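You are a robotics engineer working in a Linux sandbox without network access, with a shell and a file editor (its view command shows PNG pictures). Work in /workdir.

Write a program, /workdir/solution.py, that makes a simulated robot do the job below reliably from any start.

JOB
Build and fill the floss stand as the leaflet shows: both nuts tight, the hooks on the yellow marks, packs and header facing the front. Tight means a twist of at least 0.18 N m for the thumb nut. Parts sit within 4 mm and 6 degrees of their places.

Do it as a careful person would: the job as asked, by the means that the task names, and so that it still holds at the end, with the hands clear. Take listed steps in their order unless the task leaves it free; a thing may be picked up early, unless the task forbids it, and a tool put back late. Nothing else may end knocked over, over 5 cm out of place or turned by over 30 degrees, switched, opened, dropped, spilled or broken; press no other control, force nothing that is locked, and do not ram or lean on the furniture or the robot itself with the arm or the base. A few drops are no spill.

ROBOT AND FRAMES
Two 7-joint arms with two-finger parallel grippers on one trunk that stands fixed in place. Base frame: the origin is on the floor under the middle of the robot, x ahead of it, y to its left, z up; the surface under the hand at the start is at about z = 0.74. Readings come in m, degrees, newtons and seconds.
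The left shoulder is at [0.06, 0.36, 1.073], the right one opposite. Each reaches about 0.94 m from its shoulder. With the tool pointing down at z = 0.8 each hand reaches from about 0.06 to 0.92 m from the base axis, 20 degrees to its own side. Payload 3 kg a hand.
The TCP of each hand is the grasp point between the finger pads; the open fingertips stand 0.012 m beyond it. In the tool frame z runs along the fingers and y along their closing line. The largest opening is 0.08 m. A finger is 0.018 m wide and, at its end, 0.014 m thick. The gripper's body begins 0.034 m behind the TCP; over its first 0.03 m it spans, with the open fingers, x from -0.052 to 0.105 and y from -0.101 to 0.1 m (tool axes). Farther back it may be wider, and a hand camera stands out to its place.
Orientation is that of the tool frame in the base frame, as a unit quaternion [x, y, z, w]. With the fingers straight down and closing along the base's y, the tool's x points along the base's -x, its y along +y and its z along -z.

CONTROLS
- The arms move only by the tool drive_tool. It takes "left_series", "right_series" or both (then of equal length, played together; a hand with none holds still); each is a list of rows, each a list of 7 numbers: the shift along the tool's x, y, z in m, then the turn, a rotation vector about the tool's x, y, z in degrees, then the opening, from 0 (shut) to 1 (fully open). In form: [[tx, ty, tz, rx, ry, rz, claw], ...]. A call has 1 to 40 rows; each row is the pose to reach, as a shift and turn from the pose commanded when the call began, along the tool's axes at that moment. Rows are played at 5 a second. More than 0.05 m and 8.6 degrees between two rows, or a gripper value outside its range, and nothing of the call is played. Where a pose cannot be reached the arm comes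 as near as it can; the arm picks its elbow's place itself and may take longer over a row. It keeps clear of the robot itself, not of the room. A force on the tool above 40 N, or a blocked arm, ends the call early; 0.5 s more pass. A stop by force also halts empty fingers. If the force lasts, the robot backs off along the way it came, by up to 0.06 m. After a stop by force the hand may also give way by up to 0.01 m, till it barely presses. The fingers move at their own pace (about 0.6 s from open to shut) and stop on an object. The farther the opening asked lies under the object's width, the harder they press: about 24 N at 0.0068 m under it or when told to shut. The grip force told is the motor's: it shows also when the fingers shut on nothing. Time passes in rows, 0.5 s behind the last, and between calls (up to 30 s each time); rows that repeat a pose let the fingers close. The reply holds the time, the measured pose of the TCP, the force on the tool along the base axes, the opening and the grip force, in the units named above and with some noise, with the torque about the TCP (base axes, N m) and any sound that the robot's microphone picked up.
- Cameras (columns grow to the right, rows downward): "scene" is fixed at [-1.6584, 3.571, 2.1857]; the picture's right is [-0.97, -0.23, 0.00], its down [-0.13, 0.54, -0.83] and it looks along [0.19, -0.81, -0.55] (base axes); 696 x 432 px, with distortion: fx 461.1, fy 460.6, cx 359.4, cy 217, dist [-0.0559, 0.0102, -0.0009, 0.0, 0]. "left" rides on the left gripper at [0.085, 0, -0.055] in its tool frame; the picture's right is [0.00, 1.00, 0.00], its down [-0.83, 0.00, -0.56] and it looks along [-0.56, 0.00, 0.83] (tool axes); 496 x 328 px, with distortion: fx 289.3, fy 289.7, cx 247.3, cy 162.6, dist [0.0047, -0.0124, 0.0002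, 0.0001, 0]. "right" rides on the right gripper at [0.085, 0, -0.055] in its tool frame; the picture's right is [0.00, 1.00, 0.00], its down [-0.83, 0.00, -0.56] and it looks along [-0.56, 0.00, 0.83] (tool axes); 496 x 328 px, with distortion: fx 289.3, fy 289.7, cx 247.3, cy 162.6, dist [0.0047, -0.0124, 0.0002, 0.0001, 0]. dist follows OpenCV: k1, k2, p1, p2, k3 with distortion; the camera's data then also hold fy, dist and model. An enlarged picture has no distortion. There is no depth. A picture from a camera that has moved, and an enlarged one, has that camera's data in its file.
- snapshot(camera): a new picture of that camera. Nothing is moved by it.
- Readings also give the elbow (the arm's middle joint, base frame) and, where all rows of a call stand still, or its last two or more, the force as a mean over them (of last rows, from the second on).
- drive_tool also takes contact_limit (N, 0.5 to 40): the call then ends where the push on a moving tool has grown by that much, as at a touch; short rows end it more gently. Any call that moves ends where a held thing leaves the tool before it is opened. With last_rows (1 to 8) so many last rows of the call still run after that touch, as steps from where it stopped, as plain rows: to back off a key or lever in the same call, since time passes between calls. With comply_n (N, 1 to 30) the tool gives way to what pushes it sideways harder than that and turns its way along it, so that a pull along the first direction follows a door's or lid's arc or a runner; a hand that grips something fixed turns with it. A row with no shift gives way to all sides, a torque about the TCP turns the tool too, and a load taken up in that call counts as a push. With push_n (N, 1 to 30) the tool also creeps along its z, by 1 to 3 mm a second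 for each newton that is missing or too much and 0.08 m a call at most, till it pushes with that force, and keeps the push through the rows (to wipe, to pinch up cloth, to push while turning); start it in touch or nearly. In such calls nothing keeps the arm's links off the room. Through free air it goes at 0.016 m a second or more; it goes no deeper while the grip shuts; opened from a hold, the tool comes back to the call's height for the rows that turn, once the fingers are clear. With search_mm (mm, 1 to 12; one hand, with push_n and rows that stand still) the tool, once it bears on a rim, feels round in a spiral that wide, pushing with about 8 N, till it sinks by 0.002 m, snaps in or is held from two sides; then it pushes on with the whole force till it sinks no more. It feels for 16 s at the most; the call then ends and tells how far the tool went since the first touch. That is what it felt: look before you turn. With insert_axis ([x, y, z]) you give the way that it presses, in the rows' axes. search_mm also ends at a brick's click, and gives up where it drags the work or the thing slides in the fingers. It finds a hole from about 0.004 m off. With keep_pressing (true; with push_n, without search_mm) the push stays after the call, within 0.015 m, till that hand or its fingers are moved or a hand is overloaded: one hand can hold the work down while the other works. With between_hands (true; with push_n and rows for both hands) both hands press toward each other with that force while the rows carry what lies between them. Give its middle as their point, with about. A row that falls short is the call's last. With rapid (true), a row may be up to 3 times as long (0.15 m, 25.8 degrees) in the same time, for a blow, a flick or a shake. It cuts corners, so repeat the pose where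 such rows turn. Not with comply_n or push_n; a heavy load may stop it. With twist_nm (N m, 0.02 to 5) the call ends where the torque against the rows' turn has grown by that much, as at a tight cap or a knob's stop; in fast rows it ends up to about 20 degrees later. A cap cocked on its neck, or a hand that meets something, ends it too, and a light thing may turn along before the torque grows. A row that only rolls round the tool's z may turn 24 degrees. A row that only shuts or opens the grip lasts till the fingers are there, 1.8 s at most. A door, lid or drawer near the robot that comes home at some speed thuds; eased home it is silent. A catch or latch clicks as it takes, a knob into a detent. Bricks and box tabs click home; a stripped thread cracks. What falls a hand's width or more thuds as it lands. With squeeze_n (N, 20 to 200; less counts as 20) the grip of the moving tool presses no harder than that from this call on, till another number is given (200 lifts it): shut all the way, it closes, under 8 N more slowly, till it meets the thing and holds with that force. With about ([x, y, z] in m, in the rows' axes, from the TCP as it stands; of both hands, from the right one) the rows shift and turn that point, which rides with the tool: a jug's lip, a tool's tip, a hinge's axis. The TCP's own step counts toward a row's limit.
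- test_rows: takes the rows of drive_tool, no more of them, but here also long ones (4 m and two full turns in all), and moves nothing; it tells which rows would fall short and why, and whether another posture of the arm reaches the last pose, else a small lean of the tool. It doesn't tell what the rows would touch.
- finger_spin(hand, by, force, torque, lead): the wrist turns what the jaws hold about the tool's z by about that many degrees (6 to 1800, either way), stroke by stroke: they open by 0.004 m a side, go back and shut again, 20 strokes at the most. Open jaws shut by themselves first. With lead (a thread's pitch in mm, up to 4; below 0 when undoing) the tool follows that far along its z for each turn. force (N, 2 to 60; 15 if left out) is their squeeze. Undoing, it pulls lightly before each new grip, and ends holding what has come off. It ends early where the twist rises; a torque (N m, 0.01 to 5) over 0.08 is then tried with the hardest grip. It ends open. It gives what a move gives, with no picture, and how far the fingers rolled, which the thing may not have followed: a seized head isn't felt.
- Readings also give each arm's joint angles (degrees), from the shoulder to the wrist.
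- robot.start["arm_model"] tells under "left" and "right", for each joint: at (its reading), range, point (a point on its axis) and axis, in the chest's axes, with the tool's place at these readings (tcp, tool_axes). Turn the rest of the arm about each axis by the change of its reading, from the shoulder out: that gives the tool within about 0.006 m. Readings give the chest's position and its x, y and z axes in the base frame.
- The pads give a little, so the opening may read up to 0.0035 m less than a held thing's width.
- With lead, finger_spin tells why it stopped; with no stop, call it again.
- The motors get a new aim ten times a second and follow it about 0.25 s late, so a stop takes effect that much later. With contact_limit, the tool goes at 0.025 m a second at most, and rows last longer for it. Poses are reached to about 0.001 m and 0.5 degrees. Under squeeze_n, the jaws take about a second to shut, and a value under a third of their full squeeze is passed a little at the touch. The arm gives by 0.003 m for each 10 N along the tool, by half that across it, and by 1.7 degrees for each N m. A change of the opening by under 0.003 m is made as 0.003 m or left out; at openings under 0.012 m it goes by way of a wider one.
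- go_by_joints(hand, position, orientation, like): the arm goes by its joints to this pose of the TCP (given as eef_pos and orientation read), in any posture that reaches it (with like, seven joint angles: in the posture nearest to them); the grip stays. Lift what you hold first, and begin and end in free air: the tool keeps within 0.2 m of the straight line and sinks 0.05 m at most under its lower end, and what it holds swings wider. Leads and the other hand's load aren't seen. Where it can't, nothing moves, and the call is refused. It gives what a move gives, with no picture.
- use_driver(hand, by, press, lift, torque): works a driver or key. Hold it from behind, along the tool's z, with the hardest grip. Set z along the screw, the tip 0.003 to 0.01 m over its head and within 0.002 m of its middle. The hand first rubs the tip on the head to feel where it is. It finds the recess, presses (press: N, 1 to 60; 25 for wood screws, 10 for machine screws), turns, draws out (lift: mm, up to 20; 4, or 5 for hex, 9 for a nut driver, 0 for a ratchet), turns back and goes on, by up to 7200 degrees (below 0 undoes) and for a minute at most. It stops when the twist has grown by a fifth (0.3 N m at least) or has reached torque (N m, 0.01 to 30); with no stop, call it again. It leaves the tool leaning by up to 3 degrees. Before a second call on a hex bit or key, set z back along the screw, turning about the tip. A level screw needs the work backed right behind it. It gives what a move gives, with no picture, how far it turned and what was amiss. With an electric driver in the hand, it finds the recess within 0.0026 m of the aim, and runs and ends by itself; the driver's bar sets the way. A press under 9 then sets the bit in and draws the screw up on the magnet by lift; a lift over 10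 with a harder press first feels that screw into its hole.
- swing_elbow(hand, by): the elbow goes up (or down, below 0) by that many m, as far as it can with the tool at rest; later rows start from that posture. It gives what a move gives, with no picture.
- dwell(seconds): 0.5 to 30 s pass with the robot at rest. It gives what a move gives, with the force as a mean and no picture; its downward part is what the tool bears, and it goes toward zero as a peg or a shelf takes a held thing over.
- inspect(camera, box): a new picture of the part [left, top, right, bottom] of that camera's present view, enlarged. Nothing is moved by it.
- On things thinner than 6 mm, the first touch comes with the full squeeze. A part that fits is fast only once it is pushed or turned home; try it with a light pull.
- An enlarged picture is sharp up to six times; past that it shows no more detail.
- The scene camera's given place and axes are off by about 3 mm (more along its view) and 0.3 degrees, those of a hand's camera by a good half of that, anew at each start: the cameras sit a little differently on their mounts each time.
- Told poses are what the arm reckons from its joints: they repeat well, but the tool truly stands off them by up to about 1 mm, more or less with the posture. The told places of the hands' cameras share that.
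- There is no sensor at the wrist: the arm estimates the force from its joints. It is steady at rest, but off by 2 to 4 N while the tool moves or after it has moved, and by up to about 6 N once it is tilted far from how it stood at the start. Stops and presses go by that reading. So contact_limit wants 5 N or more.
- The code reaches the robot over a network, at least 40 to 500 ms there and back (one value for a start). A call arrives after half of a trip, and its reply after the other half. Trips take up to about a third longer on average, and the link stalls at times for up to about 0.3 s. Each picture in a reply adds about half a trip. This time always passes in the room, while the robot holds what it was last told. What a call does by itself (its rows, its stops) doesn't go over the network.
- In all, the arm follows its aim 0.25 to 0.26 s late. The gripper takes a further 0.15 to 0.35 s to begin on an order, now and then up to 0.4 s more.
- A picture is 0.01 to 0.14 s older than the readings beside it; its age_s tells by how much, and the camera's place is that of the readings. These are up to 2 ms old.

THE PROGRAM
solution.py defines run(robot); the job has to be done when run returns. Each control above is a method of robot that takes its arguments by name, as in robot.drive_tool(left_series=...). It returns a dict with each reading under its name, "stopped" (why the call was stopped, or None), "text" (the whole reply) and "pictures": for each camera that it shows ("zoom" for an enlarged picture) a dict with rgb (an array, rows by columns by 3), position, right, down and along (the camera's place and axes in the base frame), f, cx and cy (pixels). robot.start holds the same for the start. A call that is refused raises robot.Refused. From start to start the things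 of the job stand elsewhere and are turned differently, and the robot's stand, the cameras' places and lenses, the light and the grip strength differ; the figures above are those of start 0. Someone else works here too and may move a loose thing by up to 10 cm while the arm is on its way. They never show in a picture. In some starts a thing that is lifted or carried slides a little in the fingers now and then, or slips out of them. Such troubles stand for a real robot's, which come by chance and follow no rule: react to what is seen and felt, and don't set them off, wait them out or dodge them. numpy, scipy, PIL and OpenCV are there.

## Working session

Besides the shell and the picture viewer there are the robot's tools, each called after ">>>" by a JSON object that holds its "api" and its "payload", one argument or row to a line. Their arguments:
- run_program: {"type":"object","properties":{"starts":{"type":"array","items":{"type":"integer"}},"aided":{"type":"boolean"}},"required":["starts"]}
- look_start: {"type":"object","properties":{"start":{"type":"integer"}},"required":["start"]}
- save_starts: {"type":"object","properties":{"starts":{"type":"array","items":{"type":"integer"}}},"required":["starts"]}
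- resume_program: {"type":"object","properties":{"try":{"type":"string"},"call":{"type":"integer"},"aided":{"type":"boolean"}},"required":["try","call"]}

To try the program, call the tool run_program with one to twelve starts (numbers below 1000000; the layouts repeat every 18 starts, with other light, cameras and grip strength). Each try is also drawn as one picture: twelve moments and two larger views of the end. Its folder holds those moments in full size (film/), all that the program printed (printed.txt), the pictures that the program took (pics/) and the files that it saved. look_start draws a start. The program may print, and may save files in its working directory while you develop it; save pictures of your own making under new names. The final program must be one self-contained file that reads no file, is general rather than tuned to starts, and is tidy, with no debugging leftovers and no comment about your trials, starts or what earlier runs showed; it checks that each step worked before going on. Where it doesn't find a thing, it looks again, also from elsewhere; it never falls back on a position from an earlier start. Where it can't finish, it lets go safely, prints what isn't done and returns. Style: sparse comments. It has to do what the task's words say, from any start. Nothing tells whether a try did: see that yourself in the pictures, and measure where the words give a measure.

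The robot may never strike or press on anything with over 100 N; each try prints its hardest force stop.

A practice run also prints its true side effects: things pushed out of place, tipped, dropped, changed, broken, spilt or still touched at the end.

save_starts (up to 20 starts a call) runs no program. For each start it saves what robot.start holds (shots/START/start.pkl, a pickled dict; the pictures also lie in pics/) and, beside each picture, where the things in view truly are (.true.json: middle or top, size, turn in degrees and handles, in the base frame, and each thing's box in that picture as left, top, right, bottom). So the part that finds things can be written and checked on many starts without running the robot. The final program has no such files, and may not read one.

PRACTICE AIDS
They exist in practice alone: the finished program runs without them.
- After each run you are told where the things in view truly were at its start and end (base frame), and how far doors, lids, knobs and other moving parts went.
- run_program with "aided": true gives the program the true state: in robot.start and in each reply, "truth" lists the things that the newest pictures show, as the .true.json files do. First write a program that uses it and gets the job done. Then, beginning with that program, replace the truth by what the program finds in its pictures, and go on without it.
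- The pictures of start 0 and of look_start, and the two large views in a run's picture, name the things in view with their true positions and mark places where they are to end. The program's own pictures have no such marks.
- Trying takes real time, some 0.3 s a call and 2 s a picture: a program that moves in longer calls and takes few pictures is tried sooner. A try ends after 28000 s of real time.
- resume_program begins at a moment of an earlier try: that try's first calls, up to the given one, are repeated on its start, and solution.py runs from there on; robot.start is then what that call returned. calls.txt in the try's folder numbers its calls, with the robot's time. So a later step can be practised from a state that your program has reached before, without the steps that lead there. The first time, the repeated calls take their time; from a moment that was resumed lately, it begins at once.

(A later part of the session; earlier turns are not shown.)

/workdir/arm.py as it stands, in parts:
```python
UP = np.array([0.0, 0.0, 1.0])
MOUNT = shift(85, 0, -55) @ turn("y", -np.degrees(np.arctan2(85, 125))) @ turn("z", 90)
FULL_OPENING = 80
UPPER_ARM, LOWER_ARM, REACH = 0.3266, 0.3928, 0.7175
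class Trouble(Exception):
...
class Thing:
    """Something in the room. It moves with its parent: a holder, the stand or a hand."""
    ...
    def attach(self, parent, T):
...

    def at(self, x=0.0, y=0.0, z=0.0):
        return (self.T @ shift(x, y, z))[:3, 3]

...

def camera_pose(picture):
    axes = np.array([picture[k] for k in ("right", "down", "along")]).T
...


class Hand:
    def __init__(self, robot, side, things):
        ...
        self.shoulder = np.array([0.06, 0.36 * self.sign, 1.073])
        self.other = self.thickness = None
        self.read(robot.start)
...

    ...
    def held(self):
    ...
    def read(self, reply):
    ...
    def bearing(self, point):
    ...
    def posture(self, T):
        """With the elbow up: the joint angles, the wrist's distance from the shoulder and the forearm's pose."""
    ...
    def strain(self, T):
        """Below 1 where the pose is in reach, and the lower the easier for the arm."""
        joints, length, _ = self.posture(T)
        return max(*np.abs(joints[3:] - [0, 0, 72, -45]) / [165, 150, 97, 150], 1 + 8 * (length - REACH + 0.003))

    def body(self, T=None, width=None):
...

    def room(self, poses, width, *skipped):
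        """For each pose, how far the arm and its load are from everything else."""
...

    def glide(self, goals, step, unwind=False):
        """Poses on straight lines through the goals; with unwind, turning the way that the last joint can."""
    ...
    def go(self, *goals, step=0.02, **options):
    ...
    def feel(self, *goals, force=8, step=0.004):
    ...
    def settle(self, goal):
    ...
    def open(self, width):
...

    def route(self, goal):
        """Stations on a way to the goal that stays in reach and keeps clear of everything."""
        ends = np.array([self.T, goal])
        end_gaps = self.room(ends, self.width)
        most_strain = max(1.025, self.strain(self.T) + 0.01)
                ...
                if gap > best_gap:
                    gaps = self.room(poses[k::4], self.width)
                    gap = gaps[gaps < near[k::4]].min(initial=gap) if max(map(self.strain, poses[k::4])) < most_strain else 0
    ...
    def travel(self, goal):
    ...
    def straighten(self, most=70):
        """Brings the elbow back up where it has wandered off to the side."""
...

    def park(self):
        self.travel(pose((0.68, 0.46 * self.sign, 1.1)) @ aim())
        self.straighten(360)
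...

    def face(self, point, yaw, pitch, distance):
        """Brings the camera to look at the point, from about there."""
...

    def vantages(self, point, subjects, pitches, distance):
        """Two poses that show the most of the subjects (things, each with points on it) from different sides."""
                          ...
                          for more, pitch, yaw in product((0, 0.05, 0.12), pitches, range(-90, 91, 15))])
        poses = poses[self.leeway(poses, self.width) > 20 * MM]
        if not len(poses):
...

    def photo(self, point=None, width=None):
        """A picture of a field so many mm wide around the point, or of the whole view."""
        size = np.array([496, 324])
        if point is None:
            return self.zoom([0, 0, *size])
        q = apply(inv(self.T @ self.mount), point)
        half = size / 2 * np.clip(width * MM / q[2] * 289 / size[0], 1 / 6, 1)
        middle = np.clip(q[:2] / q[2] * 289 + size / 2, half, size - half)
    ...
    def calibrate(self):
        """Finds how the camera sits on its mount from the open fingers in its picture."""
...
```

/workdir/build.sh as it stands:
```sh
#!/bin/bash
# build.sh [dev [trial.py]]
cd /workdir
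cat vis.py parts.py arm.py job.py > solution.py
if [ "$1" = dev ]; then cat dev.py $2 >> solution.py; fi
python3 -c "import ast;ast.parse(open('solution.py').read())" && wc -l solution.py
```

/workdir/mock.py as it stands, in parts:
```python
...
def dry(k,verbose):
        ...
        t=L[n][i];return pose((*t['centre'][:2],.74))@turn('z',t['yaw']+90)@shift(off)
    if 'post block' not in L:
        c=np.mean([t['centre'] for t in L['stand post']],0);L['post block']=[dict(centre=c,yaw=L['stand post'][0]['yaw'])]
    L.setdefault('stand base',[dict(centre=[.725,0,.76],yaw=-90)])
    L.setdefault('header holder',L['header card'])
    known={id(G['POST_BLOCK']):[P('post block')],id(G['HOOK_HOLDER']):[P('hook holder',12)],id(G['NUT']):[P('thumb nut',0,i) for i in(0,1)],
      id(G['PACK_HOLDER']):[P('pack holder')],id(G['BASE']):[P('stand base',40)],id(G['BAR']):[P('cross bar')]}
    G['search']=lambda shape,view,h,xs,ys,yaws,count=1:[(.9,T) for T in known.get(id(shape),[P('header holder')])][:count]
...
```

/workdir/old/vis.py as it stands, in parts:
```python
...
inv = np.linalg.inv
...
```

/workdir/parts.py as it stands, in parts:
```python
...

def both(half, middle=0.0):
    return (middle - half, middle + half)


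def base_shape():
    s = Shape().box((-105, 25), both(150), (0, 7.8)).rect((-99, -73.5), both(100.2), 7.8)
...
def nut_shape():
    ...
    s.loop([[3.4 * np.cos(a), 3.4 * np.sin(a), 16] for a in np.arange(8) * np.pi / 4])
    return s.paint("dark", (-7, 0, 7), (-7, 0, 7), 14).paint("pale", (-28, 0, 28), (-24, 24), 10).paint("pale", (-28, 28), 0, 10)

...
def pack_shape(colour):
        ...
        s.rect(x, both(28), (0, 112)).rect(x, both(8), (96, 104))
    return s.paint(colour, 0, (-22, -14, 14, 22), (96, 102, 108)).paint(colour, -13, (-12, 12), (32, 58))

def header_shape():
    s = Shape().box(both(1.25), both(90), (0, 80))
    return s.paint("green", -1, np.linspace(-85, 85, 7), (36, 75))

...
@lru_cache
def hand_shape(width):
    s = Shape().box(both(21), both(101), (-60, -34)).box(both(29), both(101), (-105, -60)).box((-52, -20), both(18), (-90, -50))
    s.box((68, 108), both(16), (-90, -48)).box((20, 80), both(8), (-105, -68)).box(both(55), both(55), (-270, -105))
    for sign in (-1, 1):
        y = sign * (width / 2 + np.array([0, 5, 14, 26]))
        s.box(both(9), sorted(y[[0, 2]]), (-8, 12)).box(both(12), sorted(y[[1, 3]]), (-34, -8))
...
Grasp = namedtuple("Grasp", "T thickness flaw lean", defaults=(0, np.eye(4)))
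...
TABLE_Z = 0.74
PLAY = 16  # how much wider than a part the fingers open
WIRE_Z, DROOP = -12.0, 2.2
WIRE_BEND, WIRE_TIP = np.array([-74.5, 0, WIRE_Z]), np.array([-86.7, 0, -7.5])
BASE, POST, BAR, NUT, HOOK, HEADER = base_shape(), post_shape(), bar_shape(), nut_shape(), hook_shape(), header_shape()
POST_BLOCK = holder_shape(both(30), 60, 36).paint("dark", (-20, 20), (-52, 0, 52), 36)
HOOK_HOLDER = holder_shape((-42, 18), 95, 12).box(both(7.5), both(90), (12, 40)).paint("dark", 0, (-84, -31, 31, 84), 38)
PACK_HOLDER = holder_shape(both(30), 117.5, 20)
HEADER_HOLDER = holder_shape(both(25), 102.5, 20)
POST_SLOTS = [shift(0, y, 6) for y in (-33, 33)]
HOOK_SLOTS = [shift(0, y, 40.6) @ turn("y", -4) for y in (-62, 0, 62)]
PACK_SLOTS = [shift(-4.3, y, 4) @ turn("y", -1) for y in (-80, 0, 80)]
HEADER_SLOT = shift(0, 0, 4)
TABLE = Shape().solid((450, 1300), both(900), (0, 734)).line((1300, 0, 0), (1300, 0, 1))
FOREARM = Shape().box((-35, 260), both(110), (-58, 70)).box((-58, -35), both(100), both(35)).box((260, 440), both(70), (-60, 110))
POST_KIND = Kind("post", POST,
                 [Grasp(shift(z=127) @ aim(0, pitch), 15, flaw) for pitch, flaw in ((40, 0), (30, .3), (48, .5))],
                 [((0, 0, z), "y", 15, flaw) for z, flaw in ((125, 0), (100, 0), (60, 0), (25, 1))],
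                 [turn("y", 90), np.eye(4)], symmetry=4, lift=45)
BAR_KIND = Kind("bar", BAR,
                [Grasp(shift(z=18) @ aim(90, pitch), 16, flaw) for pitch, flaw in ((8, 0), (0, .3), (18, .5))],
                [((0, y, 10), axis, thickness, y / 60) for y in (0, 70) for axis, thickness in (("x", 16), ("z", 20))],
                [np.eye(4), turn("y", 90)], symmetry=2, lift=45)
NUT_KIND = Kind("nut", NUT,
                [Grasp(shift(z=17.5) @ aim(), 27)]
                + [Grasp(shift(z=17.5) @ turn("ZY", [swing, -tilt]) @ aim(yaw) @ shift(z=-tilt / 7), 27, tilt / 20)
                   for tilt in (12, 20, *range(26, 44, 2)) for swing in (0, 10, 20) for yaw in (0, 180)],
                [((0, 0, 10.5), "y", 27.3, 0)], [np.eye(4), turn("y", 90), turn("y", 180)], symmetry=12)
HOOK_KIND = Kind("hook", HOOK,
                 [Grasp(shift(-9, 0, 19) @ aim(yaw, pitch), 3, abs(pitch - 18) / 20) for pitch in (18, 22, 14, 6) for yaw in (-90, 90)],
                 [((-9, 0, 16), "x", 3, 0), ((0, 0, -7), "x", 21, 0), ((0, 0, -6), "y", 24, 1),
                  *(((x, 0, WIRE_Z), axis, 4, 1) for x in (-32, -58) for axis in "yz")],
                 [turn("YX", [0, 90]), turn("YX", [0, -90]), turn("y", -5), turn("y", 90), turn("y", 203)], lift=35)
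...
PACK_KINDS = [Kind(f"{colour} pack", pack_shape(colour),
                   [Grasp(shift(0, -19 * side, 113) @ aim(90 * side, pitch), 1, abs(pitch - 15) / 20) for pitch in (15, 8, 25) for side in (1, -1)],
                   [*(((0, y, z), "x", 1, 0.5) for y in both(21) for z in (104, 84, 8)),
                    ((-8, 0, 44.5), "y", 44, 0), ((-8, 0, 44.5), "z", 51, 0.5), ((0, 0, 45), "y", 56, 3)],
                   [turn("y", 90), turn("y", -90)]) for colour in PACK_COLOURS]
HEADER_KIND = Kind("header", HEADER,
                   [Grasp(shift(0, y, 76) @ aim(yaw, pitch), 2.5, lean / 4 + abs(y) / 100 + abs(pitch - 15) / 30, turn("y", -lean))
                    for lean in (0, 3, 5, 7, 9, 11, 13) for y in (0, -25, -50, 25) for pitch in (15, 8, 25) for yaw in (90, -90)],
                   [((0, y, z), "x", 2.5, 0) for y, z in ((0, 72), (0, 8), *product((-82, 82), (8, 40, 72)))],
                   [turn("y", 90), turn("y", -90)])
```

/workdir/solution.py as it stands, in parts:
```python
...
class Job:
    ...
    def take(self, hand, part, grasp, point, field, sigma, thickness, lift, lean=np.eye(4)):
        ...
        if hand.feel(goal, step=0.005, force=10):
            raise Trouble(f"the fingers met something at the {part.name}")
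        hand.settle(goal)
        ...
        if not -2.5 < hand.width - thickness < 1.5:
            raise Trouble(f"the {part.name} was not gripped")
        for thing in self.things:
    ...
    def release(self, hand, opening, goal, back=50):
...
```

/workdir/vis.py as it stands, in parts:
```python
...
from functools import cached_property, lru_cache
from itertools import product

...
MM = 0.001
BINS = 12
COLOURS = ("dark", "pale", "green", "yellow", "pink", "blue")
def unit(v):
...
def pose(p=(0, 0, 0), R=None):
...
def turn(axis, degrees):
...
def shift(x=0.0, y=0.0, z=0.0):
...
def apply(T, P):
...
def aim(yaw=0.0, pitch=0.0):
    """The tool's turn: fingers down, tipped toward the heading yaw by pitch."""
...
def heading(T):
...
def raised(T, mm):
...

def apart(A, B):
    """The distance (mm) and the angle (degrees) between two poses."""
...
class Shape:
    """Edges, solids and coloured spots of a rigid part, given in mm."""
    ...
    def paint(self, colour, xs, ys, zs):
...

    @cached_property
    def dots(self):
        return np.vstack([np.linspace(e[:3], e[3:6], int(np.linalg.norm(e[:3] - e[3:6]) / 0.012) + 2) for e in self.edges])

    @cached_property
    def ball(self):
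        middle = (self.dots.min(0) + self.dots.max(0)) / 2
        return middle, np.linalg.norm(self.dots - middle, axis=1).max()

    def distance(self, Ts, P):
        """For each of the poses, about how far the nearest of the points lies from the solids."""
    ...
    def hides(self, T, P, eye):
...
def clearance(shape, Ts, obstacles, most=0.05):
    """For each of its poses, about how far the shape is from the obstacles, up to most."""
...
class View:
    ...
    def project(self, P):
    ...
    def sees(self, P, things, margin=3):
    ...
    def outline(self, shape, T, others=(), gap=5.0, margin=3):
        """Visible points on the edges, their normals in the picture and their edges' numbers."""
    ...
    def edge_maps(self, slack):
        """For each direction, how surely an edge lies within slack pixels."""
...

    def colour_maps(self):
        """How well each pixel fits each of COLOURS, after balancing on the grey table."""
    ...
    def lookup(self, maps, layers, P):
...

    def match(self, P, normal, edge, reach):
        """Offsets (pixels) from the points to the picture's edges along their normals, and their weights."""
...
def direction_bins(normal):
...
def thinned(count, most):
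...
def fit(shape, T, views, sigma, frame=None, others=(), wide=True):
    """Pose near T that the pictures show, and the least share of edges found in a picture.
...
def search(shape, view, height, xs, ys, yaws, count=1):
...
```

View /workdir/v/a.png

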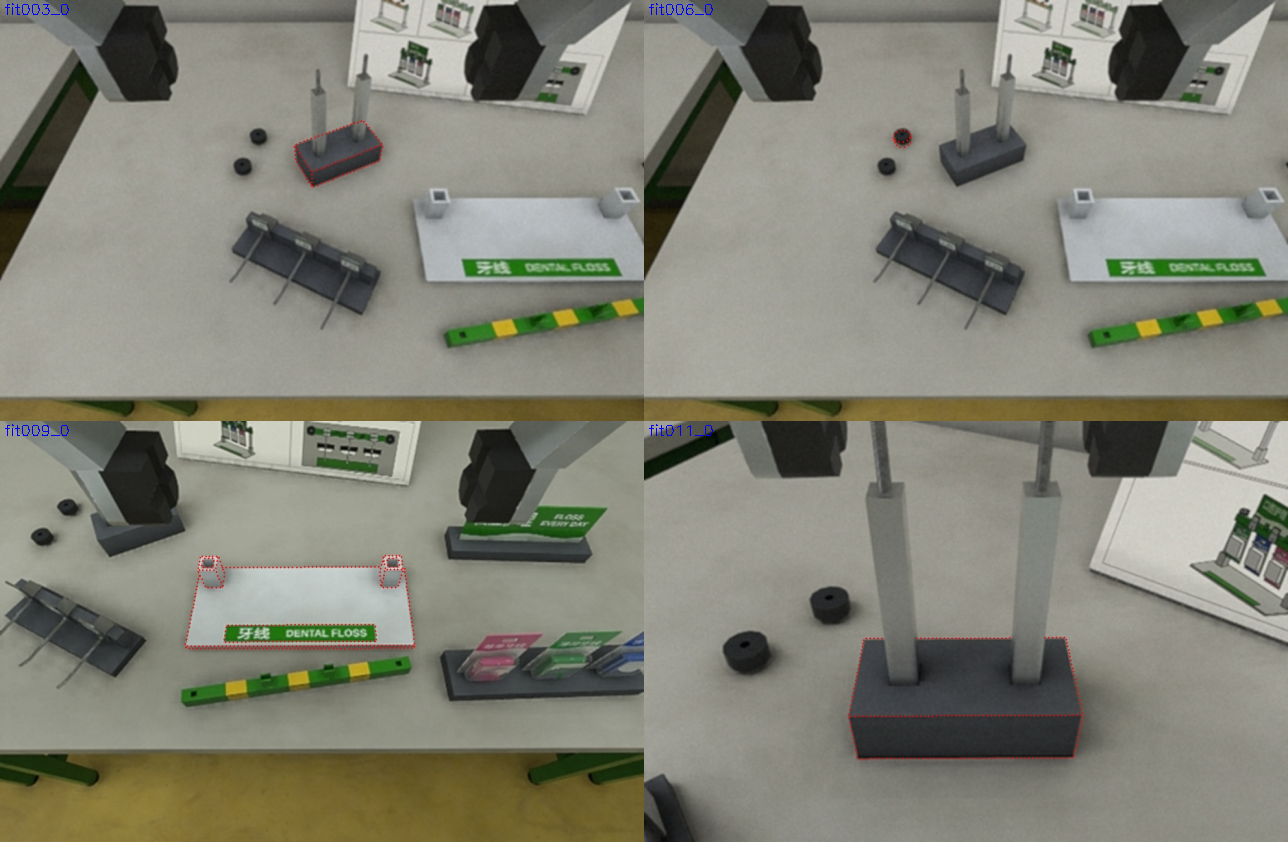

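```bash
cd /workdir && python3 - <<'EOF'
import re
v=open('vis.py').read()
v=v.replace('''def apart(A, B):''','''def both(half, middle=0.0):
    return (middle - half, middle + half)


def apart(A, B):''')
v=v.replace('''    def distance(self, Ts, P):''','''    def laid(self, R, point):
        """The pose, turned like R, with the middle above the point and the lowest edge at its height."""
        R = pose(R=R[:3, :3])
        return pose(point - np.r_[apply(R, self.ball[0])[:2], apply(R, self.dots)[:, 2].min()]) @ R

    def distance(self, Ts, P):''')
v=v.replace('''    def colour_maps(self):''','''    def ignore(self, things):
        """Wipes the edges of the things off the edge maps, and edges in a tangle."""
        known = np.zeros((BINS, *self.rgb.shape[:2]), np.uint8)
        for shape, T in things:
            P, normal, _ = self.outline(shape, T, things, gap=2.0)
            u, v = np.rint(self.project(P)).astype(int).T
            for k in (-1, 0, 1):
                known[(direction_bins(normal) + k) % BINS, v, u] = 1
        known = np.array([cv2.dilate(m, np.ones((7, 7), np.uint8)) for m in known])
        tangle = cv2.blur(self.edge_maps(2).min(0), (21, 21))
        self.maps = {0: self.maps[0] * (1 - 0.8 * known) / (1 + 8 * tangle)}

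    def colour_maps(self):''')
v=v.replace('''    def match(self, P, normal, edge, reach):''','''    def tint(self, shape, T, others=()):
        """How well the coloured spots of a shape agree with the picture."""
        layers = np.array([COLOURS.index(colour) for colour, _ in shape.spots], int)
        P = apply(T, np.reshape([p for _, p in shape.spots], (-1, 3)))
        seen = self.sees(P, [(shape, T), *others])
        hits = self.lookup(self.colour_maps(), layers, P)
        return min((hits[seen & (layers == k)].mean() for k in set(layers[seen])), default=0.6)

    def match(self, P, normal, edge, reach):''')
v+='''

def hunt(shape, poses, views, offsets, count):
    """Of the poses, each shifted by each of the offsets, those whose outline fits the pictures' edges best."""
    found = []
    for T in poses:
        score = np.ones(len(offsets))
        for view in views:
            P, normal, _ = view.outline(shape, T)
            keep = thinned(len(P), 50)
            hopeful = score >= np.quantile(score, 0.8)
            hits = view.lookup(view.edge_maps(3), direction_bins(normal[keep]), P[keep] + offsets[hopeful, None])
            score[hopeful] *= hits.sum(1) / (len(keep) + 2)
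            score[~hopeful] = 0
        for _ in range(3):
            k = score.argmax()
            best = pose(offsets[k]) @ T
            found.append((score[k] * (0.3 + views[0].tint(shape, best)), best))
            score[np.linalg.norm(offsets - offsets[k], axis=1) < 30 * MM] = 0
    best = []
    for _, T in sorted(found, key=lambda f: -f[0]):
        if len(best) < count and all((apart(T, B) > (20, 14)).any() for B in best):
            best.append(T)
    return best


def likeness(shape, T, views, others):
    """From 0 to 1, how well the shape at T explains new edges and colours in the pictures."""
    scores = []
    for view in views:
        P, normal, _ = view.outline(shape, T, others, gap=3.0)
        fresh = view.lookup(view.edge_maps(1), direction_bins(normal), P).sum() / (len(view.outline(shape, T, gap=3.0)[0]) + len(P) + 4) * 2
        scores.append(fresh * (0.4 + 0.6 * view.tint(shape, T, others)))
    return np.mean(scores)
'''
open('vis.py','w').write(v)

p=open('parts.py').read()
p=p.replace('''def both(half, middle=0.0):
    return (middle - half, middle + half)


''','')
p=p.replace('''def hand_shape(width):
''','''def hand_shape(width, play=0):
    """The hand, its fingers filling all that they sweep as they open by play."""
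''')
p=p.replace("y = sign * (width / 2 + np.array([0, 5, 14, 26]))","y = sign * (width / 2 + np.array([0, 5, 14 + play / 2, 26 + play / 2]))")
p=p.replace('''s.paint("dark", (-7, 0, 7), (-7, 0, 7), 14)''','''s.paint("dark", (-7, 0, 7), (-7, 0, 7), 16).paint("dark", both(7), both(7), 4.9)''')
p=p.replace('''s.paint(colour, 0, (-22, -14, 14, 22), (96, 102, 108)).paint(colour, -13, (-12, 12), (32, 58))''','''s.paint(colour, -0.5, (-22, -14, 14, 22), (96, 102, 108)).paint(colour, -14.6, (-12, 12), (32, 58))''')
p=p.replace('''s.paint("green", -1, np''','''s.paint("green", -1.3, np''')
p=p.replace("lift=45)\nBAR_KIND","lift=45)\nBAR_KIND")
open('parts.py','w').write(p)

a=open('arm.py').read()
a=a.replace('''def camera_pose(picture):''','''class Part(Thing):
    def __init__(self, kind, T, holder=None):
        super().__init__(kind.name, kind.shape, T, holder)
        self.kind, self.holder, self.slot = kind, holder, self.local


def camera_pose(picture):''')
a=a.replace("self.other = self.thickness = None","self.other, self.thickness = None, 0")
a=a.replace('''        return max(*np.abs(joints[3:] - [0, 0, 72, -45]) / [165, 150, 97, 150], 1 + 8 * (length - REACH + 0.003))
''','''        shares = np.abs(joints[3:] - [0, 0, 72, -45]) / [165, 150, 97, 150]
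        return max(*shares, 1 + 8 * (length - REACH + 0.003)) - 0.002 * (1 - shares[3])
''')
old=a[a.index("    def room(self"):a.index("    def glide(self")]
new='''    def room(self, poses, shape=None, skipped=()):
        """For each pose, how far the arm and its load are from everything else."""
        shape = shape or hand_shape(round(self.width))
        if self.held and self.held not in skipped:
            shape = Shape().add(shape).add(self.held.shape, self.held.local)
        around = [(t.shape, t.T) for t in self.things if t not in (self.held, *skipped)] + [(TABLE, np.eye(4))]
        if self.other not in skipped:
            around += self.other.body()
        return np.minimum(clearance(shape, poses, around), clearance(FOREARM, [self.posture(T)[2] for T in poses], around))

    def leeway(self, poses, shape=None, skipped=()):
        """Like room, but -1 where a pose is out of reach or meets the table."""
        poses, shape = np.reshape(poses, (-1, 4, 4)), shape or hand_shape(round(self.width))
        good = (poses[:, 2, :3] @ shape.dots.T).min(1) + poses[:, 2, 3] > TABLE_Z + 1.2 * MM
        good[good] = [self.strain(T) < 1 for T in poses[good]]
        gaps = np.full(len(poses), -1.0)
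        if good.any():
            gaps[good] = self.room(poses[good], shape, skipped)
        return gaps

    def effort(self, part, grasps, ways):
        """For each grasp, a cost of holding the part along its way and coming or going at the way's end."""
        tools = ways @ np.array([grasp.T for grasp in grasps])[:, None]
        thickness = np.array([round(grasp.thickness) for grasp in grasps])
        stages = [(tools[:, -1] @ shift(z=-back), PLAY) for back in (0, 25, 50)] + [(T, 0) for T in tools.swapaxes(0, 1)[:-1]]
        gaps, costs = np.ones(len(tools)), np.full(len(tools), np.inf)
        for (poses, play), width in product(stages, set(thickness)):
            some = (gaps > -2 * MM) & (thickness == width)
            gaps[some] = np.minimum(gaps[some], self.leeway(poses[some], hand_shape(width, play), (part, self.other)))
        for k in np.flatnonzero(gaps > -2 * MM):
            costs[k] = 6 * np.exp(-gaps[k] / (4 * MM)) + 3 * max(map(self.strain, tools[k])) ** 4
        return costs

'''
a=a.replace(old,new)
a=a.replace("self.room(ends, self.width)","self.room(ends)").replace("self.room(poses[k::4], self.width)","self.room(poses[k::4])")
a=a.replace("self.leeway(poses, self.width) > 20","self.leeway(poses) > 20")
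old=a[a.index("    def face(self"):a.index("    def vantages(self")]
new='''    def views(self, point, field, yaw, pitch, distance, sides=(0,)):
        """Pictures of the point from about that direction, the camera so many mm to the side for each."""
        self.other.park()
        poses = np.array([[self.vantage(point, yaw + a, pitch + b, distance + c) @ shift(y=side) for side in sides]
                          for c, b, a in product((0, 0.05, 0.1, 0.2), (0, -10, 10, 25), (0, -12, 12, -25, 25))])
        gaps = self.leeway(poses).reshape(len(poses), -1).min(1)
        if gaps.max() < 5 * MM:
            raise Trouble(f"the {self.side} hand finds no place to look from")
        views = []
        for T in sorted(poses[np.argmax(np.minimum(gaps, 20 * MM))], key=lambda T: apart(self.T, T)[0]):
            self.visit(T)
            views.append(self.photo(point, field))
        return views

'''
a=a.replace(old,new)
a=a.replace('''    def park(self):
''','''    def visit(self, goal):
        self.travel(goal)
        self.straighten()

    def withdraw(self):
        """Frees the empty fingers after a mishap."""
        self.aimed = self.T
        if self.opening < self.thickness or self.room([self.T])[0] < 15 * MM:
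            self.open(max(self.opening, self.thickness + PLAY))
            for T in (self.T @ shift(z=-50), raised(self.T, 50)):
                if self.leeway([T])[0] > 0:
                    return self.feel(T, force=15, step=0.005)

    def park(self):
''')
a=a.replace("    def photo(self, point=None, width=None):","    def photo(self, point=None, field=None):").replace("np.clip(width * MM / q[2]","np.clip(field * MM / q[2]").replace("if point is None:\n            return self.zoom","if field is None:\n            return self.zoom")
open('arm.py','w').write(a)
EOF
cat > job.py <<'EOF'


YAWS = np.arange(-48, 49, 4)
FLAT = (4, 4, 0, 0, 0, 3)
NUT_TORQUE = 0.25
ATTEMPTS = 9
Hold = namedtuple("Hold", "cost hand grasp")
Relay = namedtuple("Relay", "grasp T")


class Seat:
    """Where a part goes: its way in on the frame, and the spots (things with points) that it is lined up with."""

    def __init__(self, frame, way, spots, field, force, press=4, threaded=False):
        self.frame, self.local, self.spots, self.field = frame, np.array(way), spots, field
        self.force, self.press, self.threaded = force, press, threaded

    @property
    def way(self):
        return self.frame.T @ self.local

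    def miss(self, part, T):
        """How far (mm at its middle, degrees) a pose of the part is from its place."""
        middle = pose(part.shape.ball[0])
        return min((apart(T @ twin @ middle, self.way[-1] @ middle) for twin in part.kind.twins), key=sum)

    def way_out(self, part):
        """Poses that free the part where it is caught on the way in, else none."""
        way = self.way
        for k in range(len(way) - 1, 0, -1):
            points = np.linspace(way[k, :3, 3], way[k - 1, :3, 3], 30)[:-3]
            point = min(points, key=lambda point: np.linalg.norm(point - part.at()))
            if np.linalg.norm(point - part.at()) < 6 * MM and part.T[:3, 2] @ way[k, :3, 2] > 0.96:
                return [pose(T[:3, 3] - point) @ part.T for T in way[k - 1::-1]]
        return []


def cheapest(holds):
    return min(holds, key=lambda hold: hold.cost, default=Hold(np.inf, None, None))


def span(part):
    """The width (mm) of a picture that shows the whole part."""
    return 3.4 * part.shape.ball[1] / MM


class Sight:
    """What is known of the things on the table, and the looks that keep it true."""

    def __init__(self, robot):
        self.things = []
        self.hands = self.left, self.right = Hand(robot, "left", self.things), Hand(robot, "right", self.things)
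        self.left.other, self.right.other = self.right, self.left

    def add(self, thing):
        self.things.append(thing)
        return thing

    def around(self, *things):
        return [(t.shape, t.T) for t in self.things if t not in things]

    def nearer(self, point):
        return self.left if point[1] > 0 else self.right

    def spot(self, hand, outlook, wanted):
        """Poses of upright things, each given by name, shape, ranges of x and y, turns and number."""
        found = {}
        for x, y, z in ((0, 0, 0), (0, 70, 30), (0, -70, 30), (70, 0, 0), (-60, 0, 0)):
            hand.visit(shift(x, y, z) @ outlook)
            view = hand.photo()
            for name, shape, xs, ys, yaws, count in wanted:
                if name not in found:
                    fits = [fit(shape, T, [view], FLAT) for score, T in search(shape, view, TABLE_Z, xs, ys, yaws, count) if score > 0.2]
                    if sum(quality > 0.4 for _, quality in fits) == count:
                        found[name] = [T for T, _ in fits]
            missing = [name for name, *_ in wanted if name not in found]
            if not missing:
                return [T for name, *_ in wanted for T in found[name]]
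        raise Trouble("not found: " + ", ".join(missing))

    def survey(self):
        left, right = self.hands
        outlooks = [pose((0.555, 0.28 * hand.sign, 1.135)) @ aim() for hand in self.hands]
        for hand, outlook in zip(self.hands, outlooks):
            hand.open(FULL_OPENING)
            hand.travel(outlook)
            hand.calibrate()
        block, rail, *nuts = self.spot(left, outlooks[0], [
            ("post block", POST_BLOCK, (.7, 1.02), (0, .42), YAWS, 1),
            ("hook holder", HOOK_HOLDER, (.52, .85), (.15, .47), YAWS, 1),
            ("nuts", NUT, (.55, 1.05), (.1, .56), [0], 2)])
        rack, slot = self.spot(right, outlooks[1], [
            ("pack holder", PACK_HOLDER, (.52, .86), (-.47, -.17), YAWS, 1),
            ("header", Shape().add(HEADER_HOLDER).add(HEADER, HEADER_SLOT), (.66, 1.02), (-.47, -.07), YAWS, 1)])
        self.posts = self.fill(Thing("post block", POST_BLOCK, block), [POST_KIND] * 2, POST_SLOTS)
        self.hooks = self.fill(Thing("hook holder", HOOK_HOLDER, rail), [HOOK_KIND] * 3, HOOK_SLOTS)
        self.header, = self.fill(Thing("header holder", HEADER_HOLDER, slot), [HEADER_KIND], [HEADER_SLOT])
        self.nuts = [self.add(Part(NUT_KIND, T)) for T in sorted(nuts, key=lambda T: np.linalg.norm(T[:3, 3] - left.shoulder))]
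        rack = Thing("pack holder", PACK_HOLDER, rack)
        view, = right.views(rack.at(z=60), 340, heading(rack.T), 18, 0.3)
        slots = max(permutations(PACK_SLOTS), key=lambda slots: sum(
            view.tint(kind.shape, rack.T @ slot) for kind, slot in zip(PACK_KINDS, slots)))
        self.packs = self.fill(rack, PACK_KINDS, slots)
        base, bar = self.spot(right, pose((0.52, -0.03, 1.12)) @ aim(0, -5), [
            ("base", BASE, (.66, .87), (-.1, .1), YAWS / 2, 1),
            ("bar", BAR, (.5, .72), (-.22, .2), YAWS / 2, 1)])
        self.base, self.bar = self.add(Thing("base", BASE, base)), self.add(Part(BAR_KIND, bar))

    def fill(self, holder, kinds, slots):
        self.add(holder)
        return [self.add(Part(kind, holder.T @ slot, holder)) for kind, slot in zip(kinds, slots)]

    def refine(self, thing, views, sigma, frame=None, least=0.5):
        T, quality = fit(thing.shape, thing.T, views, sigma, frame, self.around(thing))
        if quality >= least:
            thing.T = T
        return quality >= least

    def track(self, hand, thing):
        """Finds a holder or the base anew, as it may have been moved."""
        x, y, _ = thing.at()
        for yaw, pitch in ((0, 0), (-25, 15), (25, 15)):
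            view, = hand.views(thing.middle(), None, hand.bearing(thing.at()) + yaw, pitch, 0.42)
            for _, T in search(thing.shape, view, TABLE_Z, both(0.13, x), both(0.13, y), heading(thing.T) + YAWS / 2, 3):
                T, quality = fit(thing.shape, T, [view], FLAT)
                if quality > 0.6 and view.tint(thing.shape, T) > 0.4:
                    thing.T = T
                    return
        raise Trouble(f"the {thing.name} is not to be found")

    def glance(self, part):
        """Tells whether the part is still about where it was seen, and measures it anew."""
        hand, holder, point = self.nearer(part.middle()), part.holder, part.middle()
        if holder and part.parent is holder:
            views = hand.views(point, 330, heading(holder.T), 18, 0.28)
            if not self.refine(holder, views, FLAT):
                self.track(hand, holder)
                views = hand.views(part.middle(), 330, heading(holder.T), 18, 0.28)
            return self.refine(holder, views, FLAT) and self.refine(part, views, (1, 2.5, .5, .6, 1.2, 1.5), least=0.4)
        return self.refine(part, hand.views(point, span(part) + 80, hand.bearing(point), 0, 0.26), FLAT, pose(point))

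    def rank(self, part, poses, views):
        """The poses fitted to the pictures, with their scores, the best first."""
        shape, others, ranked = part.shape, self.around(), []
        for T in poses:
            T, quality = fit(shape, T, views, (4, 4, 5, 8, 8, 5), pose(apply(T, shape.ball[0])), others)
            gap = min(clearance(shape, [T], others)[0], apply(T, shape.dots)[:, 2].min() - TABLE_Z)
            ranked.append((np.sqrt(quality * likeness(shape, T, views, others)) / (1 + (gap / (10 * MM)) ** 4), T))
        return sorted(ranked, key=lambda item: -item[0])

    def stereo(self, point, field, yaw, pitch, distance):
        hand = self.nearer(point)
        views = hand.views(point, field, hand.bearing(point) + yaw, pitch, distance, both(260 * distance))
        for view in views:
            view.ignore(self.around())
        return views

    def seek(self, part, seat):
        """Finds a part that fell or was moved, however it lies, in ever wider circles."""
        if part in self.things:
            self.things.remove(part)
        kind, shape, last = part.kind, part.shape, part.middle()
        hints = [*seat.way[1:], *([part.holder.T @ part.slot] if part.holder else [])]
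        grid = np.array([*product(range(-160, 161, 5), range(-160, 161, 5), (1, 14, 28))]) * MM
        ring = [(0.16 * np.cos(a), 0.16 * np.sin(a), 0, -10) for a in np.radians([180, 90, -90, 0, 135, -135, 45, -45])]
        for x, y, yaw, pitch in ((0, 0, 0, -10), (0, 0, 45, 10), (0, 0, -45, 10), *ring):
            point = np.r_[np.clip(last[:2] + (x, y), (0.58, -0.5), (0.9, 0.5)), TABLE_Z]
            with suppress(Trouble):
                views = self.stereo(point + 0.03 * UP, 500, yaw, pitch, 0.38)
                poses = [shape.laid(R, point) for R in kind.lies]
                ranked = self.rank(part, hunt(shape, poses, views, grid, 20) + hints, views)
                for _ in range(2):
                    if not ranked or ranked[0][0] < 0.3:
                        break
                    middle = apply(ranked[0][1], shape.ball[0])
                    near = [np.linalg.norm(apply(T, shape.ball[0]) - middle) < shape.ball[1] for _, T in ranked]
                    poses = [T for (_, T), close in zip(ranked, near) if close][:8]
                    score, T = self.rank(part, poses, self.stereo(middle, span(part) + 30, yaw, pitch + 10, 0.27))[0]
                    if score > 0.45:
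                        height = apply(T, shape.dots)[:, 2].min() - TABLE_Z
                        part.attach(None, pose(-height * UP) @ T if height < 4 * MM else T)
                        return self.add(part)
                    ranked = [item for item, close in zip(ranked, near) if not close]
        raise Trouble(f"the {part.name} is not to be found")

    def registered(self, view, shape, T, point, others):
        """Shifts the view's camera so that the shape appears just where it is taken to be."""
        seen, quality = fit(shape, T, [view], (3, 3, 3, .1, .1, .1), pose(point), others)
        view.T = T @ inv(seen) @ view.T
        return quality > 0.35

    def observe(self, hand, seat):
        """Measures the held part against the seat with the other hand's camera, from two sides."""
        eye, part, views = hand.other, hand.held, []
        spots = [(target, target.at(*point)) for target, point in seat.spots]
        subjects = [(thing, thing.dots(point, seat.field * MM / 2)) for target, point in spots for thing in (target, part)]
        for vantage in eye.vantages(np.mean([point for _, point in spots], axis=0), subjects, (20, 30, 40), 0.35):
            eye.visit(vantage)
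            for target, point in spots:
                views.append(eye.photo(point, seat.field))
                if not self.registered(views[-1], target.shape, target.T, point, self.around(target)):
                    return False
        return any(self.refine(part, views, doubt * np.array([3, 2, 3, .3, 2.5, .3]), hand.T, 0.35) for doubt in (1, 3))

    def confirm(self, part, seat):
        """Tells whether the part sits in its place on the stand."""
        goal = seat.way[-1]
        point = apply(goal, part.shape.ball[0])
        stand = Shape()
        for thing in self.things:
            if thing is not part and thing.root() is self.base:
                stand.add(thing.shape, thing.T)
        eye = max(self.hands, key=lambda hand: unit(point - (hand.T @ MOUNT)[:3, 3]) @ (hand.T @ MOUNT)[:3, 2])
        for yaw in (None, 25, -25):
            if yaw is None:
                view = eye.photo(point, span(part) + 70)
            else:
                view, = self.nearer(point).views(point, span(part) + 70, yaw, 30, 0.34)
            if self.registered(view, stand, np.eye(4), point, [(part.shape, goal)]):
                T, quality = fit(part.shape, goal, [view], (3, 3, 3, 2, 2, 2), pose(point), self.around(part))
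                if quality > 0.4 and (seat.miss(part, T) < ((1.8, 20) if seat.threaded else (3, 4.5))).all():
                    part.attach(seat.frame, goal)
                    return True
        return False


class Job(Sight):
    def __init__(self, robot):
        super().__init__(robot)
        self.robot, self.random = robot, np.random.default_rng(0)

    def steps(self):
        """The leaflet's steps: each part with its seat."""
        base, bar, posts, hooks = self.base, self.bar, self.posts, self.hooks
        steps = [(post, Seat(base, [shift(0, y, z) for z in (60, 8)], [(base, (0, y, 58))], 140, 10))
                 for post, y in zip(posts, both(125))]
        steps += [(bar, Seat(base, [shift(z=189), shift(z=148)], [(post, (0, 0, 172)) for post in posts], 140, 10))]
        steps += [(nut, Seat(bar, [shift(0, y, z) for z in (41, 20)], [(post, (0, 0, 172))], 100, 5, -2, threaded=True))
                  for nut, post, y in zip(self.nuts, posts[::-1], (125, -125))]
        steps += [(hook, Seat(bar, [shift(0, y, 52), shift(0, y, 20)], [(bar, (-20, y, 35))], 170, 6))
                  for hook, y in zip(hooks, (-75, 0, 75))]
        hanging = turn("y", DROOP) @ shift(z=4) @ turn("y", -6.8) @ shift(z=-104)
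        wire = [shift(*point) @ hanging for point in (WIRE_TIP - (13, 0, 0), WIRE_TIP, WIRE_BEND, (-44, 0, WIRE_Z), (-44, 0, WIRE_Z - 2))]
        steps += [(pack, Seat(hook, wire, [(hook, (-70, 0, -10))], 170, 5, 0)) for pack, hook in zip(self.packs, hooks[::-1])]
        return steps + [(self.header, Seat(bar, [shift(z=49.5), shift(z=23.5)], [(bar, (0, 0, 45))], 220, 25))]

    def way_up(self, part, seat, lean=np.eye(4)):
        """The poses that get a gripped part clear of where it rests."""
        T = part.T @ lean
        return seat.way_out(part) or [pose((T[:3, 2] if T[2, 2] > 0.94 else UP) * part.kind.lift * MM) @ T]

    def picks(self, part, seat, grasps):
        """All ways to get hold of the part."""
        if part.parent in self.hands:
            return [Hold(0, part.parent, Grasp(inv(part.local), part.parent.thickness))]
        ends = {id(g.lean): [self.way_up(part, seat, g.lean)[-1], part.T @ g.lean] for g in grasps}
        ways = np.array([ends[id(g.lean)] for g in grasps])
        return [Hold(cost + grasp.flaw, hand, grasp) for hand in self.hands
                for cost, grasp in zip(hand.effort(part, grasps, ways), grasps) if cost < np.inf]

    def seatings(self, hand, part, seat, grasps):
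        """For each grasp and each of the part's twins, the cost of putting it in its seat."""
        grasps = [grasp._replace(T=twin @ grasp.T) for grasp in grasps for twin in part.kind.twins]
        costs = np.full(len(grasps), np.inf)
        fit_for = [k for k, g in enumerate(grasps) if not seat.threaded or g.T[2, 2] < -0.995 and g.T[2, 3] > 14.5 * MM]
        if fit_for:
            costs[fit_for] = hand.effort(part, [grasps[k] for k in fit_for], seat.way)
        return costs.reshape(-1, len(part.kind.twins))

    def varied(self, holds, count):
        return sorted(holds, key=lambda hold: hold.cost + 4 * self.random.random())[:count]

    def plan(self, part, seat):
        """The hold to take the part by, and how the other hand takes it over if it has to."""
        for grasps in (part.kind.usual, part.kind.grasps):
            picks, direct = self.picks(part, seat, grasps), []
            for hand in self.hands:
                own = self.varied([hold for hold in picks if hold.hand is hand], 150)
                costs = self.seatings(hand, part, seat, [hold.grasp for hold in own]).min(1)
                direct += [hold._replace(cost=hold.cost + cost) for hold, cost in zip(own, costs)]
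            direct = cheapest(direct)
            if direct.cost < 12:
                return direct, None
            if picks and seat.threaded and part.T[2, 2] > 0.95:
                return cheapest(picks), None
        if not picks:
            raise Trouble(f"the {part.name} cannot be reached")
        return self.relay(part, seat, picks, direct.cost - 4) or (direct if direct.cost < np.inf else cheapest(picks), None)

    def relay(self, part, seat, picks, most):
        """The best hold from which the other hand can take the part for its seat, and where they meet."""
        kind, pairs = part.kind, []
        for giver in {hold.hand for hold in picks}:
            orbits = kind.grasps[::len(kind.twins)]
            costs = self.seatings(giver.other, part, seat, orbits).min(1)
            seatings = self.varied([Hold(cost + g.flaw, giver.other, g) for cost, g in zip(costs, orbits) if cost < np.inf], 200 // len(kind.twins))
            seatings = [hold._replace(grasp=hold.grasp._replace(T=twin @ hold.grasp.T)) for hold in seatings for twin in kind.twins]
            for pick in self.varied([hold for hold in picks if hold.hand is giver], 25):
                fingers = hand_shape(round(pick.grasp.thickness), PLAY)
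                for thickness in {hold.grasp.thickness for hold in seatings}:
                    some = [hold for hold in seatings if hold.grasp.thickness == thickness]
                    tools = np.array([hold.grasp.T for hold in some])
                    gaps = np.min([clearance(hand_shape(round(thickness), PLAY), tools @ shift(z=-a), [(fingers, pick.grasp.T @ shift(z=-b))])
                                   for a, b in ((0, 0), (25, 0), (0, 25))], axis=0)
                    pairs += [(pick.cost + hold.cost + 6 * np.exp(-gap / (4 * MM)), pick, hold) for hold, gap in zip(some, gaps) if gap > 2 * MM]
        spots = self.random.uniform((0.45, -0.05, 0.98), (0.62, 0.05, 1.12), (1500, 3))
        meetings = np.array([*map(pose, spots, Rotation.random(len(spots), random_state=self.random).as_matrix())]) @ pose(-part.shape.ball[0])
        best = None
        for cost, pick, hold in sorted(pairs, key=lambda pair: pair[0])[:15]:
            good = np.ones(len(meetings), bool)
            for _, hand, grasp in (pick, hold):
                z = (meetings @ grasp.T)[:, :3, 2]
                good &= (z[:, 0] > -0.2) & (hand.sign * z[:, 1] < -0.2) & (z[:, 2] < 0.2)
            if good.any() and cost < most:
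                poses = meetings[good][:60]
                costs = cost + sum(hand.effort(part, [grasp] * len(poses), poses[:, None]) for _, hand, grasp in (pick, hold))
                eye = np.tile((hold.grasp.T @ shift(z=-50) @ MOUNT)[:3, 3], (len(part.shape.dots), 1))
                costs += 8 * hand_shape(round(pick.grasp.thickness)).hides(pick.grasp.T, part.shape.dots, eye).mean()
                if costs.min() < most:
                    most, best = costs.min(), (pick, Relay(hold.grasp, poses[costs.argmin()]))
        return best

    def reach(self, hand, part, grasp):
        """Brings the open fingers round the part, guided by the hand's own camera."""
        hand.thickness = grasp.thickness
        hand.open(grasp.thickness + PLAY)
        hand.visit(part.T @ grasp.lean @ grasp.T @ shift(z=-50))
        point = (part.T @ grasp.T)[:3, 3]
        point += unit(part.middle() - point) * min(np.linalg.norm(part.middle() - point), 20 * MM)
        sigma = (2.5, 2.5, 2.5, 1.5, 1.5, 1.5) if part.parent in self.hands else (2, 2, .4, .5, .5, 1.2)
        if not self.refine(part, [hand.photo(point, np.clip(span(part), 80, 190))], sigma, pose(point), 0.35):
            raise Trouble(f"the {part.name} is not where it was")
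        goal = part.T @ grasp.lean @ grasp.T
        hand.go(goal @ shift(z=-32))
        if hand.feel(goal, step=0.005, force=10):
            raise Trouble(f"the fingers met something at the {part.name}")
        hand.settle(goal)

    def grip(self, hand, part, grasp):
        self.reach(hand, part, grasp)
        hand.open(0)
        if not -2.5 < hand.width - grasp.thickness < 1.5:
            raise Trouble(f"the {part.name} was not gripped")
        part.attach(hand, hand.T @ inv(grasp.T))

    def take(self, hand, part, grasp, seat):
        hand.other.park()
        self.grip(hand, part, grasp)
        if hand.feel(*(T @ grasp.T for T in self.way_up(part, seat)), force=30, step=0.005):
            hand.release(None, part.T)
            raise Trouble(f"the {part.name} is stuck")

    def hand_over(self, giver, relay):
        part, taker = giver.held, giver.other
        taker.park()
        giver.travel(relay.T @ inv(part.local))
        self.grip(taker, part, relay.grasp)
        giver.release()
        giver.park()

    def lay_down(self, hand, side=0.0):
        """Puts the held part on a free spot in the middle of the table, or toward one side."""
        part, middle = hand.held, np.array([0.6, 0.06 * side, TABLE_Z])
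        points = sorted((np.array([x, y, TABLE_Z]) for x in np.arange(0.56, 0.86, 0.02) for y in np.arange(-0.44, 0.45, 0.02)),
                        key=lambda point: np.linalg.norm(point - middle))
        for rest, margin in product([*part.kind.rests, np.eye(4)], (35 * MM, 10 * MM)):
            turns = [turn("z", yaw) @ rest @ twin for yaw in range(0, 360, 30) for twin in part.kind.twins[::3]]
            poses = np.array([part.shape.laid(R, point) for point in points[:150:3] for R in turns])
            poses = poses[clearance(part.shape, poses, self.around(part)) > margin][:300]
            if len(poses):
                grasps = [Grasp(inv(part.local), hand.thickness)] * len(poses)
                costs = hand.effort(part, grasps, np.array([[raised(T, 15), T] for T in poses]))
                costs += 20 * np.linalg.norm(poses[:, :3, 3] - middle, axis=1)
                if costs.min() < 12:
                    goal = poses[costs.argmin()]
                    hand.other.park()
                    hand.travel(raised(goal, 15) @ inv(part.local))
                    hand.feel(raised(goal, -1.5) @ inv(part.local), force=6)
                    return hand.release(None, goal)
        raise Trouble(f"there is no room to put the {part.name} down")

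    def line_up(self, hand, seat):
        """Carries the held part to the start of its way in; tells whether this hand can seat it."""
        part = hand.held
        costs = self.seatings(hand, part, seat, [Grasp(inv(part.local), hand.thickness)])[0]
        if costs.min() == np.inf:
            return False
        part.local = part.local @ inv(part.kind.twins[costs.argmin()])
        hand.other.park()
        hand.travel(seat.way[0] @ inv(part.local))
        for _ in range(4):
            if not self.observe(hand, seat):
                self.track(hand.other, self.base)
                continue
            if seat.threaded:
                part.T = pose(part.at()) @ turn("z", heading(part.T))
            miss = apart(part.T, seat.way[0])
            hand.settle(seat.way[0] @ inv(part.local))
            if (miss < (6, 2.5)).all():
                return True
        raise Trouble(f"the {part.name} could not be lined up")

    def insert(self, hand, seat):
        part = hand.held
        *way, goal = seat.way
        tools = [T @ inv(part.local) for T in (*way, raised(goal, -seat.press))]
        touched = hand.feel(*tools[1:], force=seat.force, step=0.002 if seat.threaded else 0.004)
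        if touched and apart(part.T, goal)[0] > (9 if seat.threaded else 4.5):
            hand.go(*(T @ inv(part.local) for T in self.way_up(part, seat)), step=0.005)
            raise Trouble(f"the {part.name} did not go in")
        if seat.threaded:
            self.tighten(hand, part, seat)
        else:
            hand.release(None, goal)

    def tighten(self, hand, nut, seat):
        nut.attach(None, seat.way[-1])
        nut.tight = False
        for _ in range(5):
            stopped = hand.read(self.robot.finger_spin(hand=hand.side, by=1800, force=15, torque=NUT_TORQUE, lead=1.0))
            if stopped:
                nut.tight = "rose to the torque" in stopped
                break
        hand.opening = hand.width
        hand.go(raised(hand.T, 40))

    def advance(self, part, seat, lost):
        """Takes the part one stage toward its seat; tells whether it is in place."""
        if part.parent not in self.hands:
            if lost or part not in self.things or not self.glance(part):
                self.seek(part, seat)
            if seat.threaded and seat.way_out(part):
                _, hand, grasp = cheapest(self.picks(part, seat, part.kind.usual[:len(part.kind.twins)]))
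                hand.other.park()
                self.reach(hand, part, grasp)
                self.tighten(hand, part, seat)
                return part.tight and self.confirm(part, seat)
            if (seat.miss(part, part.T) < (8, 8)).all() and self.confirm(part, seat):
                return True
        (_, hand, grasp), relay = self.plan(part, seat)
        if not hand.held:
            self.take(hand, part, grasp, seat)
        if relay:
            self.hand_over(hand, relay)
            hand = hand.other
        if not self.line_up(hand, seat):
            self.lay_down(hand, np.sign(seat.way[-1, 1, 3]))
            return False
        self.insert(hand, seat)
        if seat.threaded and not part.tight or not self.confirm(part, seat):
            raise Trouble(f"the {part.name} does not sit right")
        return True

    def install(self, part, seat, lost=False):
        for _ in range(ATTEMPTS):
            try:
                if self.advance(part, seat, lost):
                    return
                lost = False
            except (Trouble, self.robot.Refused) as trouble:
                print(f"Trying again: {trouble}")
                lost = not part.holder or part.parent is not part.holder
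                self.free_hands()
        raise Trouble(f"the {part.name} could not be put in place")

    def free_hands(self):
        for hand in self.hands:
            with suppress(Trouble, self.robot.Refused):
                if not hand.held:
                    hand.withdraw()

    def finish(self):
        for hand in self.hands:
            with suppress(Trouble, self.robot.Refused):
                if hand.held:
                    self.lay_down(hand)
            with suppress(Trouble, self.robot.Refused):
                hand.park()


def run(robot):
    job, left = Job(robot), None
    try:
        job.survey()
        left = job.steps()
        for part, seat in left[:]:
            job.install(part, seat)
            left.pop(0)
        print("The stand is built and filled.")
    except (Trouble, robot.Refused) as trouble:
        print(f"Stopped: {trouble}. Not done: " + (", ".join(part.name for part, _ in left) if left else "the whole job"))
    job.finish()
EOF
python3 - <<'EOF'
import os
os.chdir('/workdir')
v=open('vis.py').read()
v=v.replace("from itertools import product","from itertools import permutations, product")
open('vis.py','w').write(v)
a=open('arm.py').read()
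a=a.replace('''    def at(self, x=0.0''','''    def root(self):
        return self.parent.root() if isinstance(self.parent, Thing) else self

    def at(self, x=0.0''')
a=a.replace("self.kind, self.holder, self.slot = kind, holder, self.local","self.kind, self.holder, self.slot, self.tight = kind, holder, self.local, False")
a=a.replace('''    def route(self, goal):''','''    def release(self, T=None):
        """Opens and backs off; a part that this hand held is left at T."""
        if self.held:
            self.held.attach(None, T)
        self.aimed = self.T
        self.open(self.thickness + PLAY)
        self.go(self.aimed @ shift(z=-50), step=0.012)

    def route(self, goal):''')
open('arm.py','w').write(a)
j=open('job.py').read()
j=j.replace("hand.release(None, ","hand.release(")
open('job.py','w').write(j)
p=open('parts.py').read()
p=p.replace('''    @cached_property
    def grasps(self):''','''    @cached_property
    def lies(self):
        """Turns that it may have after a fall: its rests, also propped up at one end."""
        radius = self.shape.ball[1] / MM
        yaws = np.linspace(0, 360, int(np.clip(radius * 0.75, 12, 72)), endpoint=False)
        tilts = [np.eye(4), *(turn(axis, angle) for axis in "xy" for angle in both(15))]
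        return [turn("z", yaw) @ tilt @ rest for rest in self.rests for yaw in yaws for tilt in tilts]

    @cached_property
    def grasps(self):''')
open('parts.py','w').write(p)
EOF
./build.sh
```

```text
1429 solution.py
```

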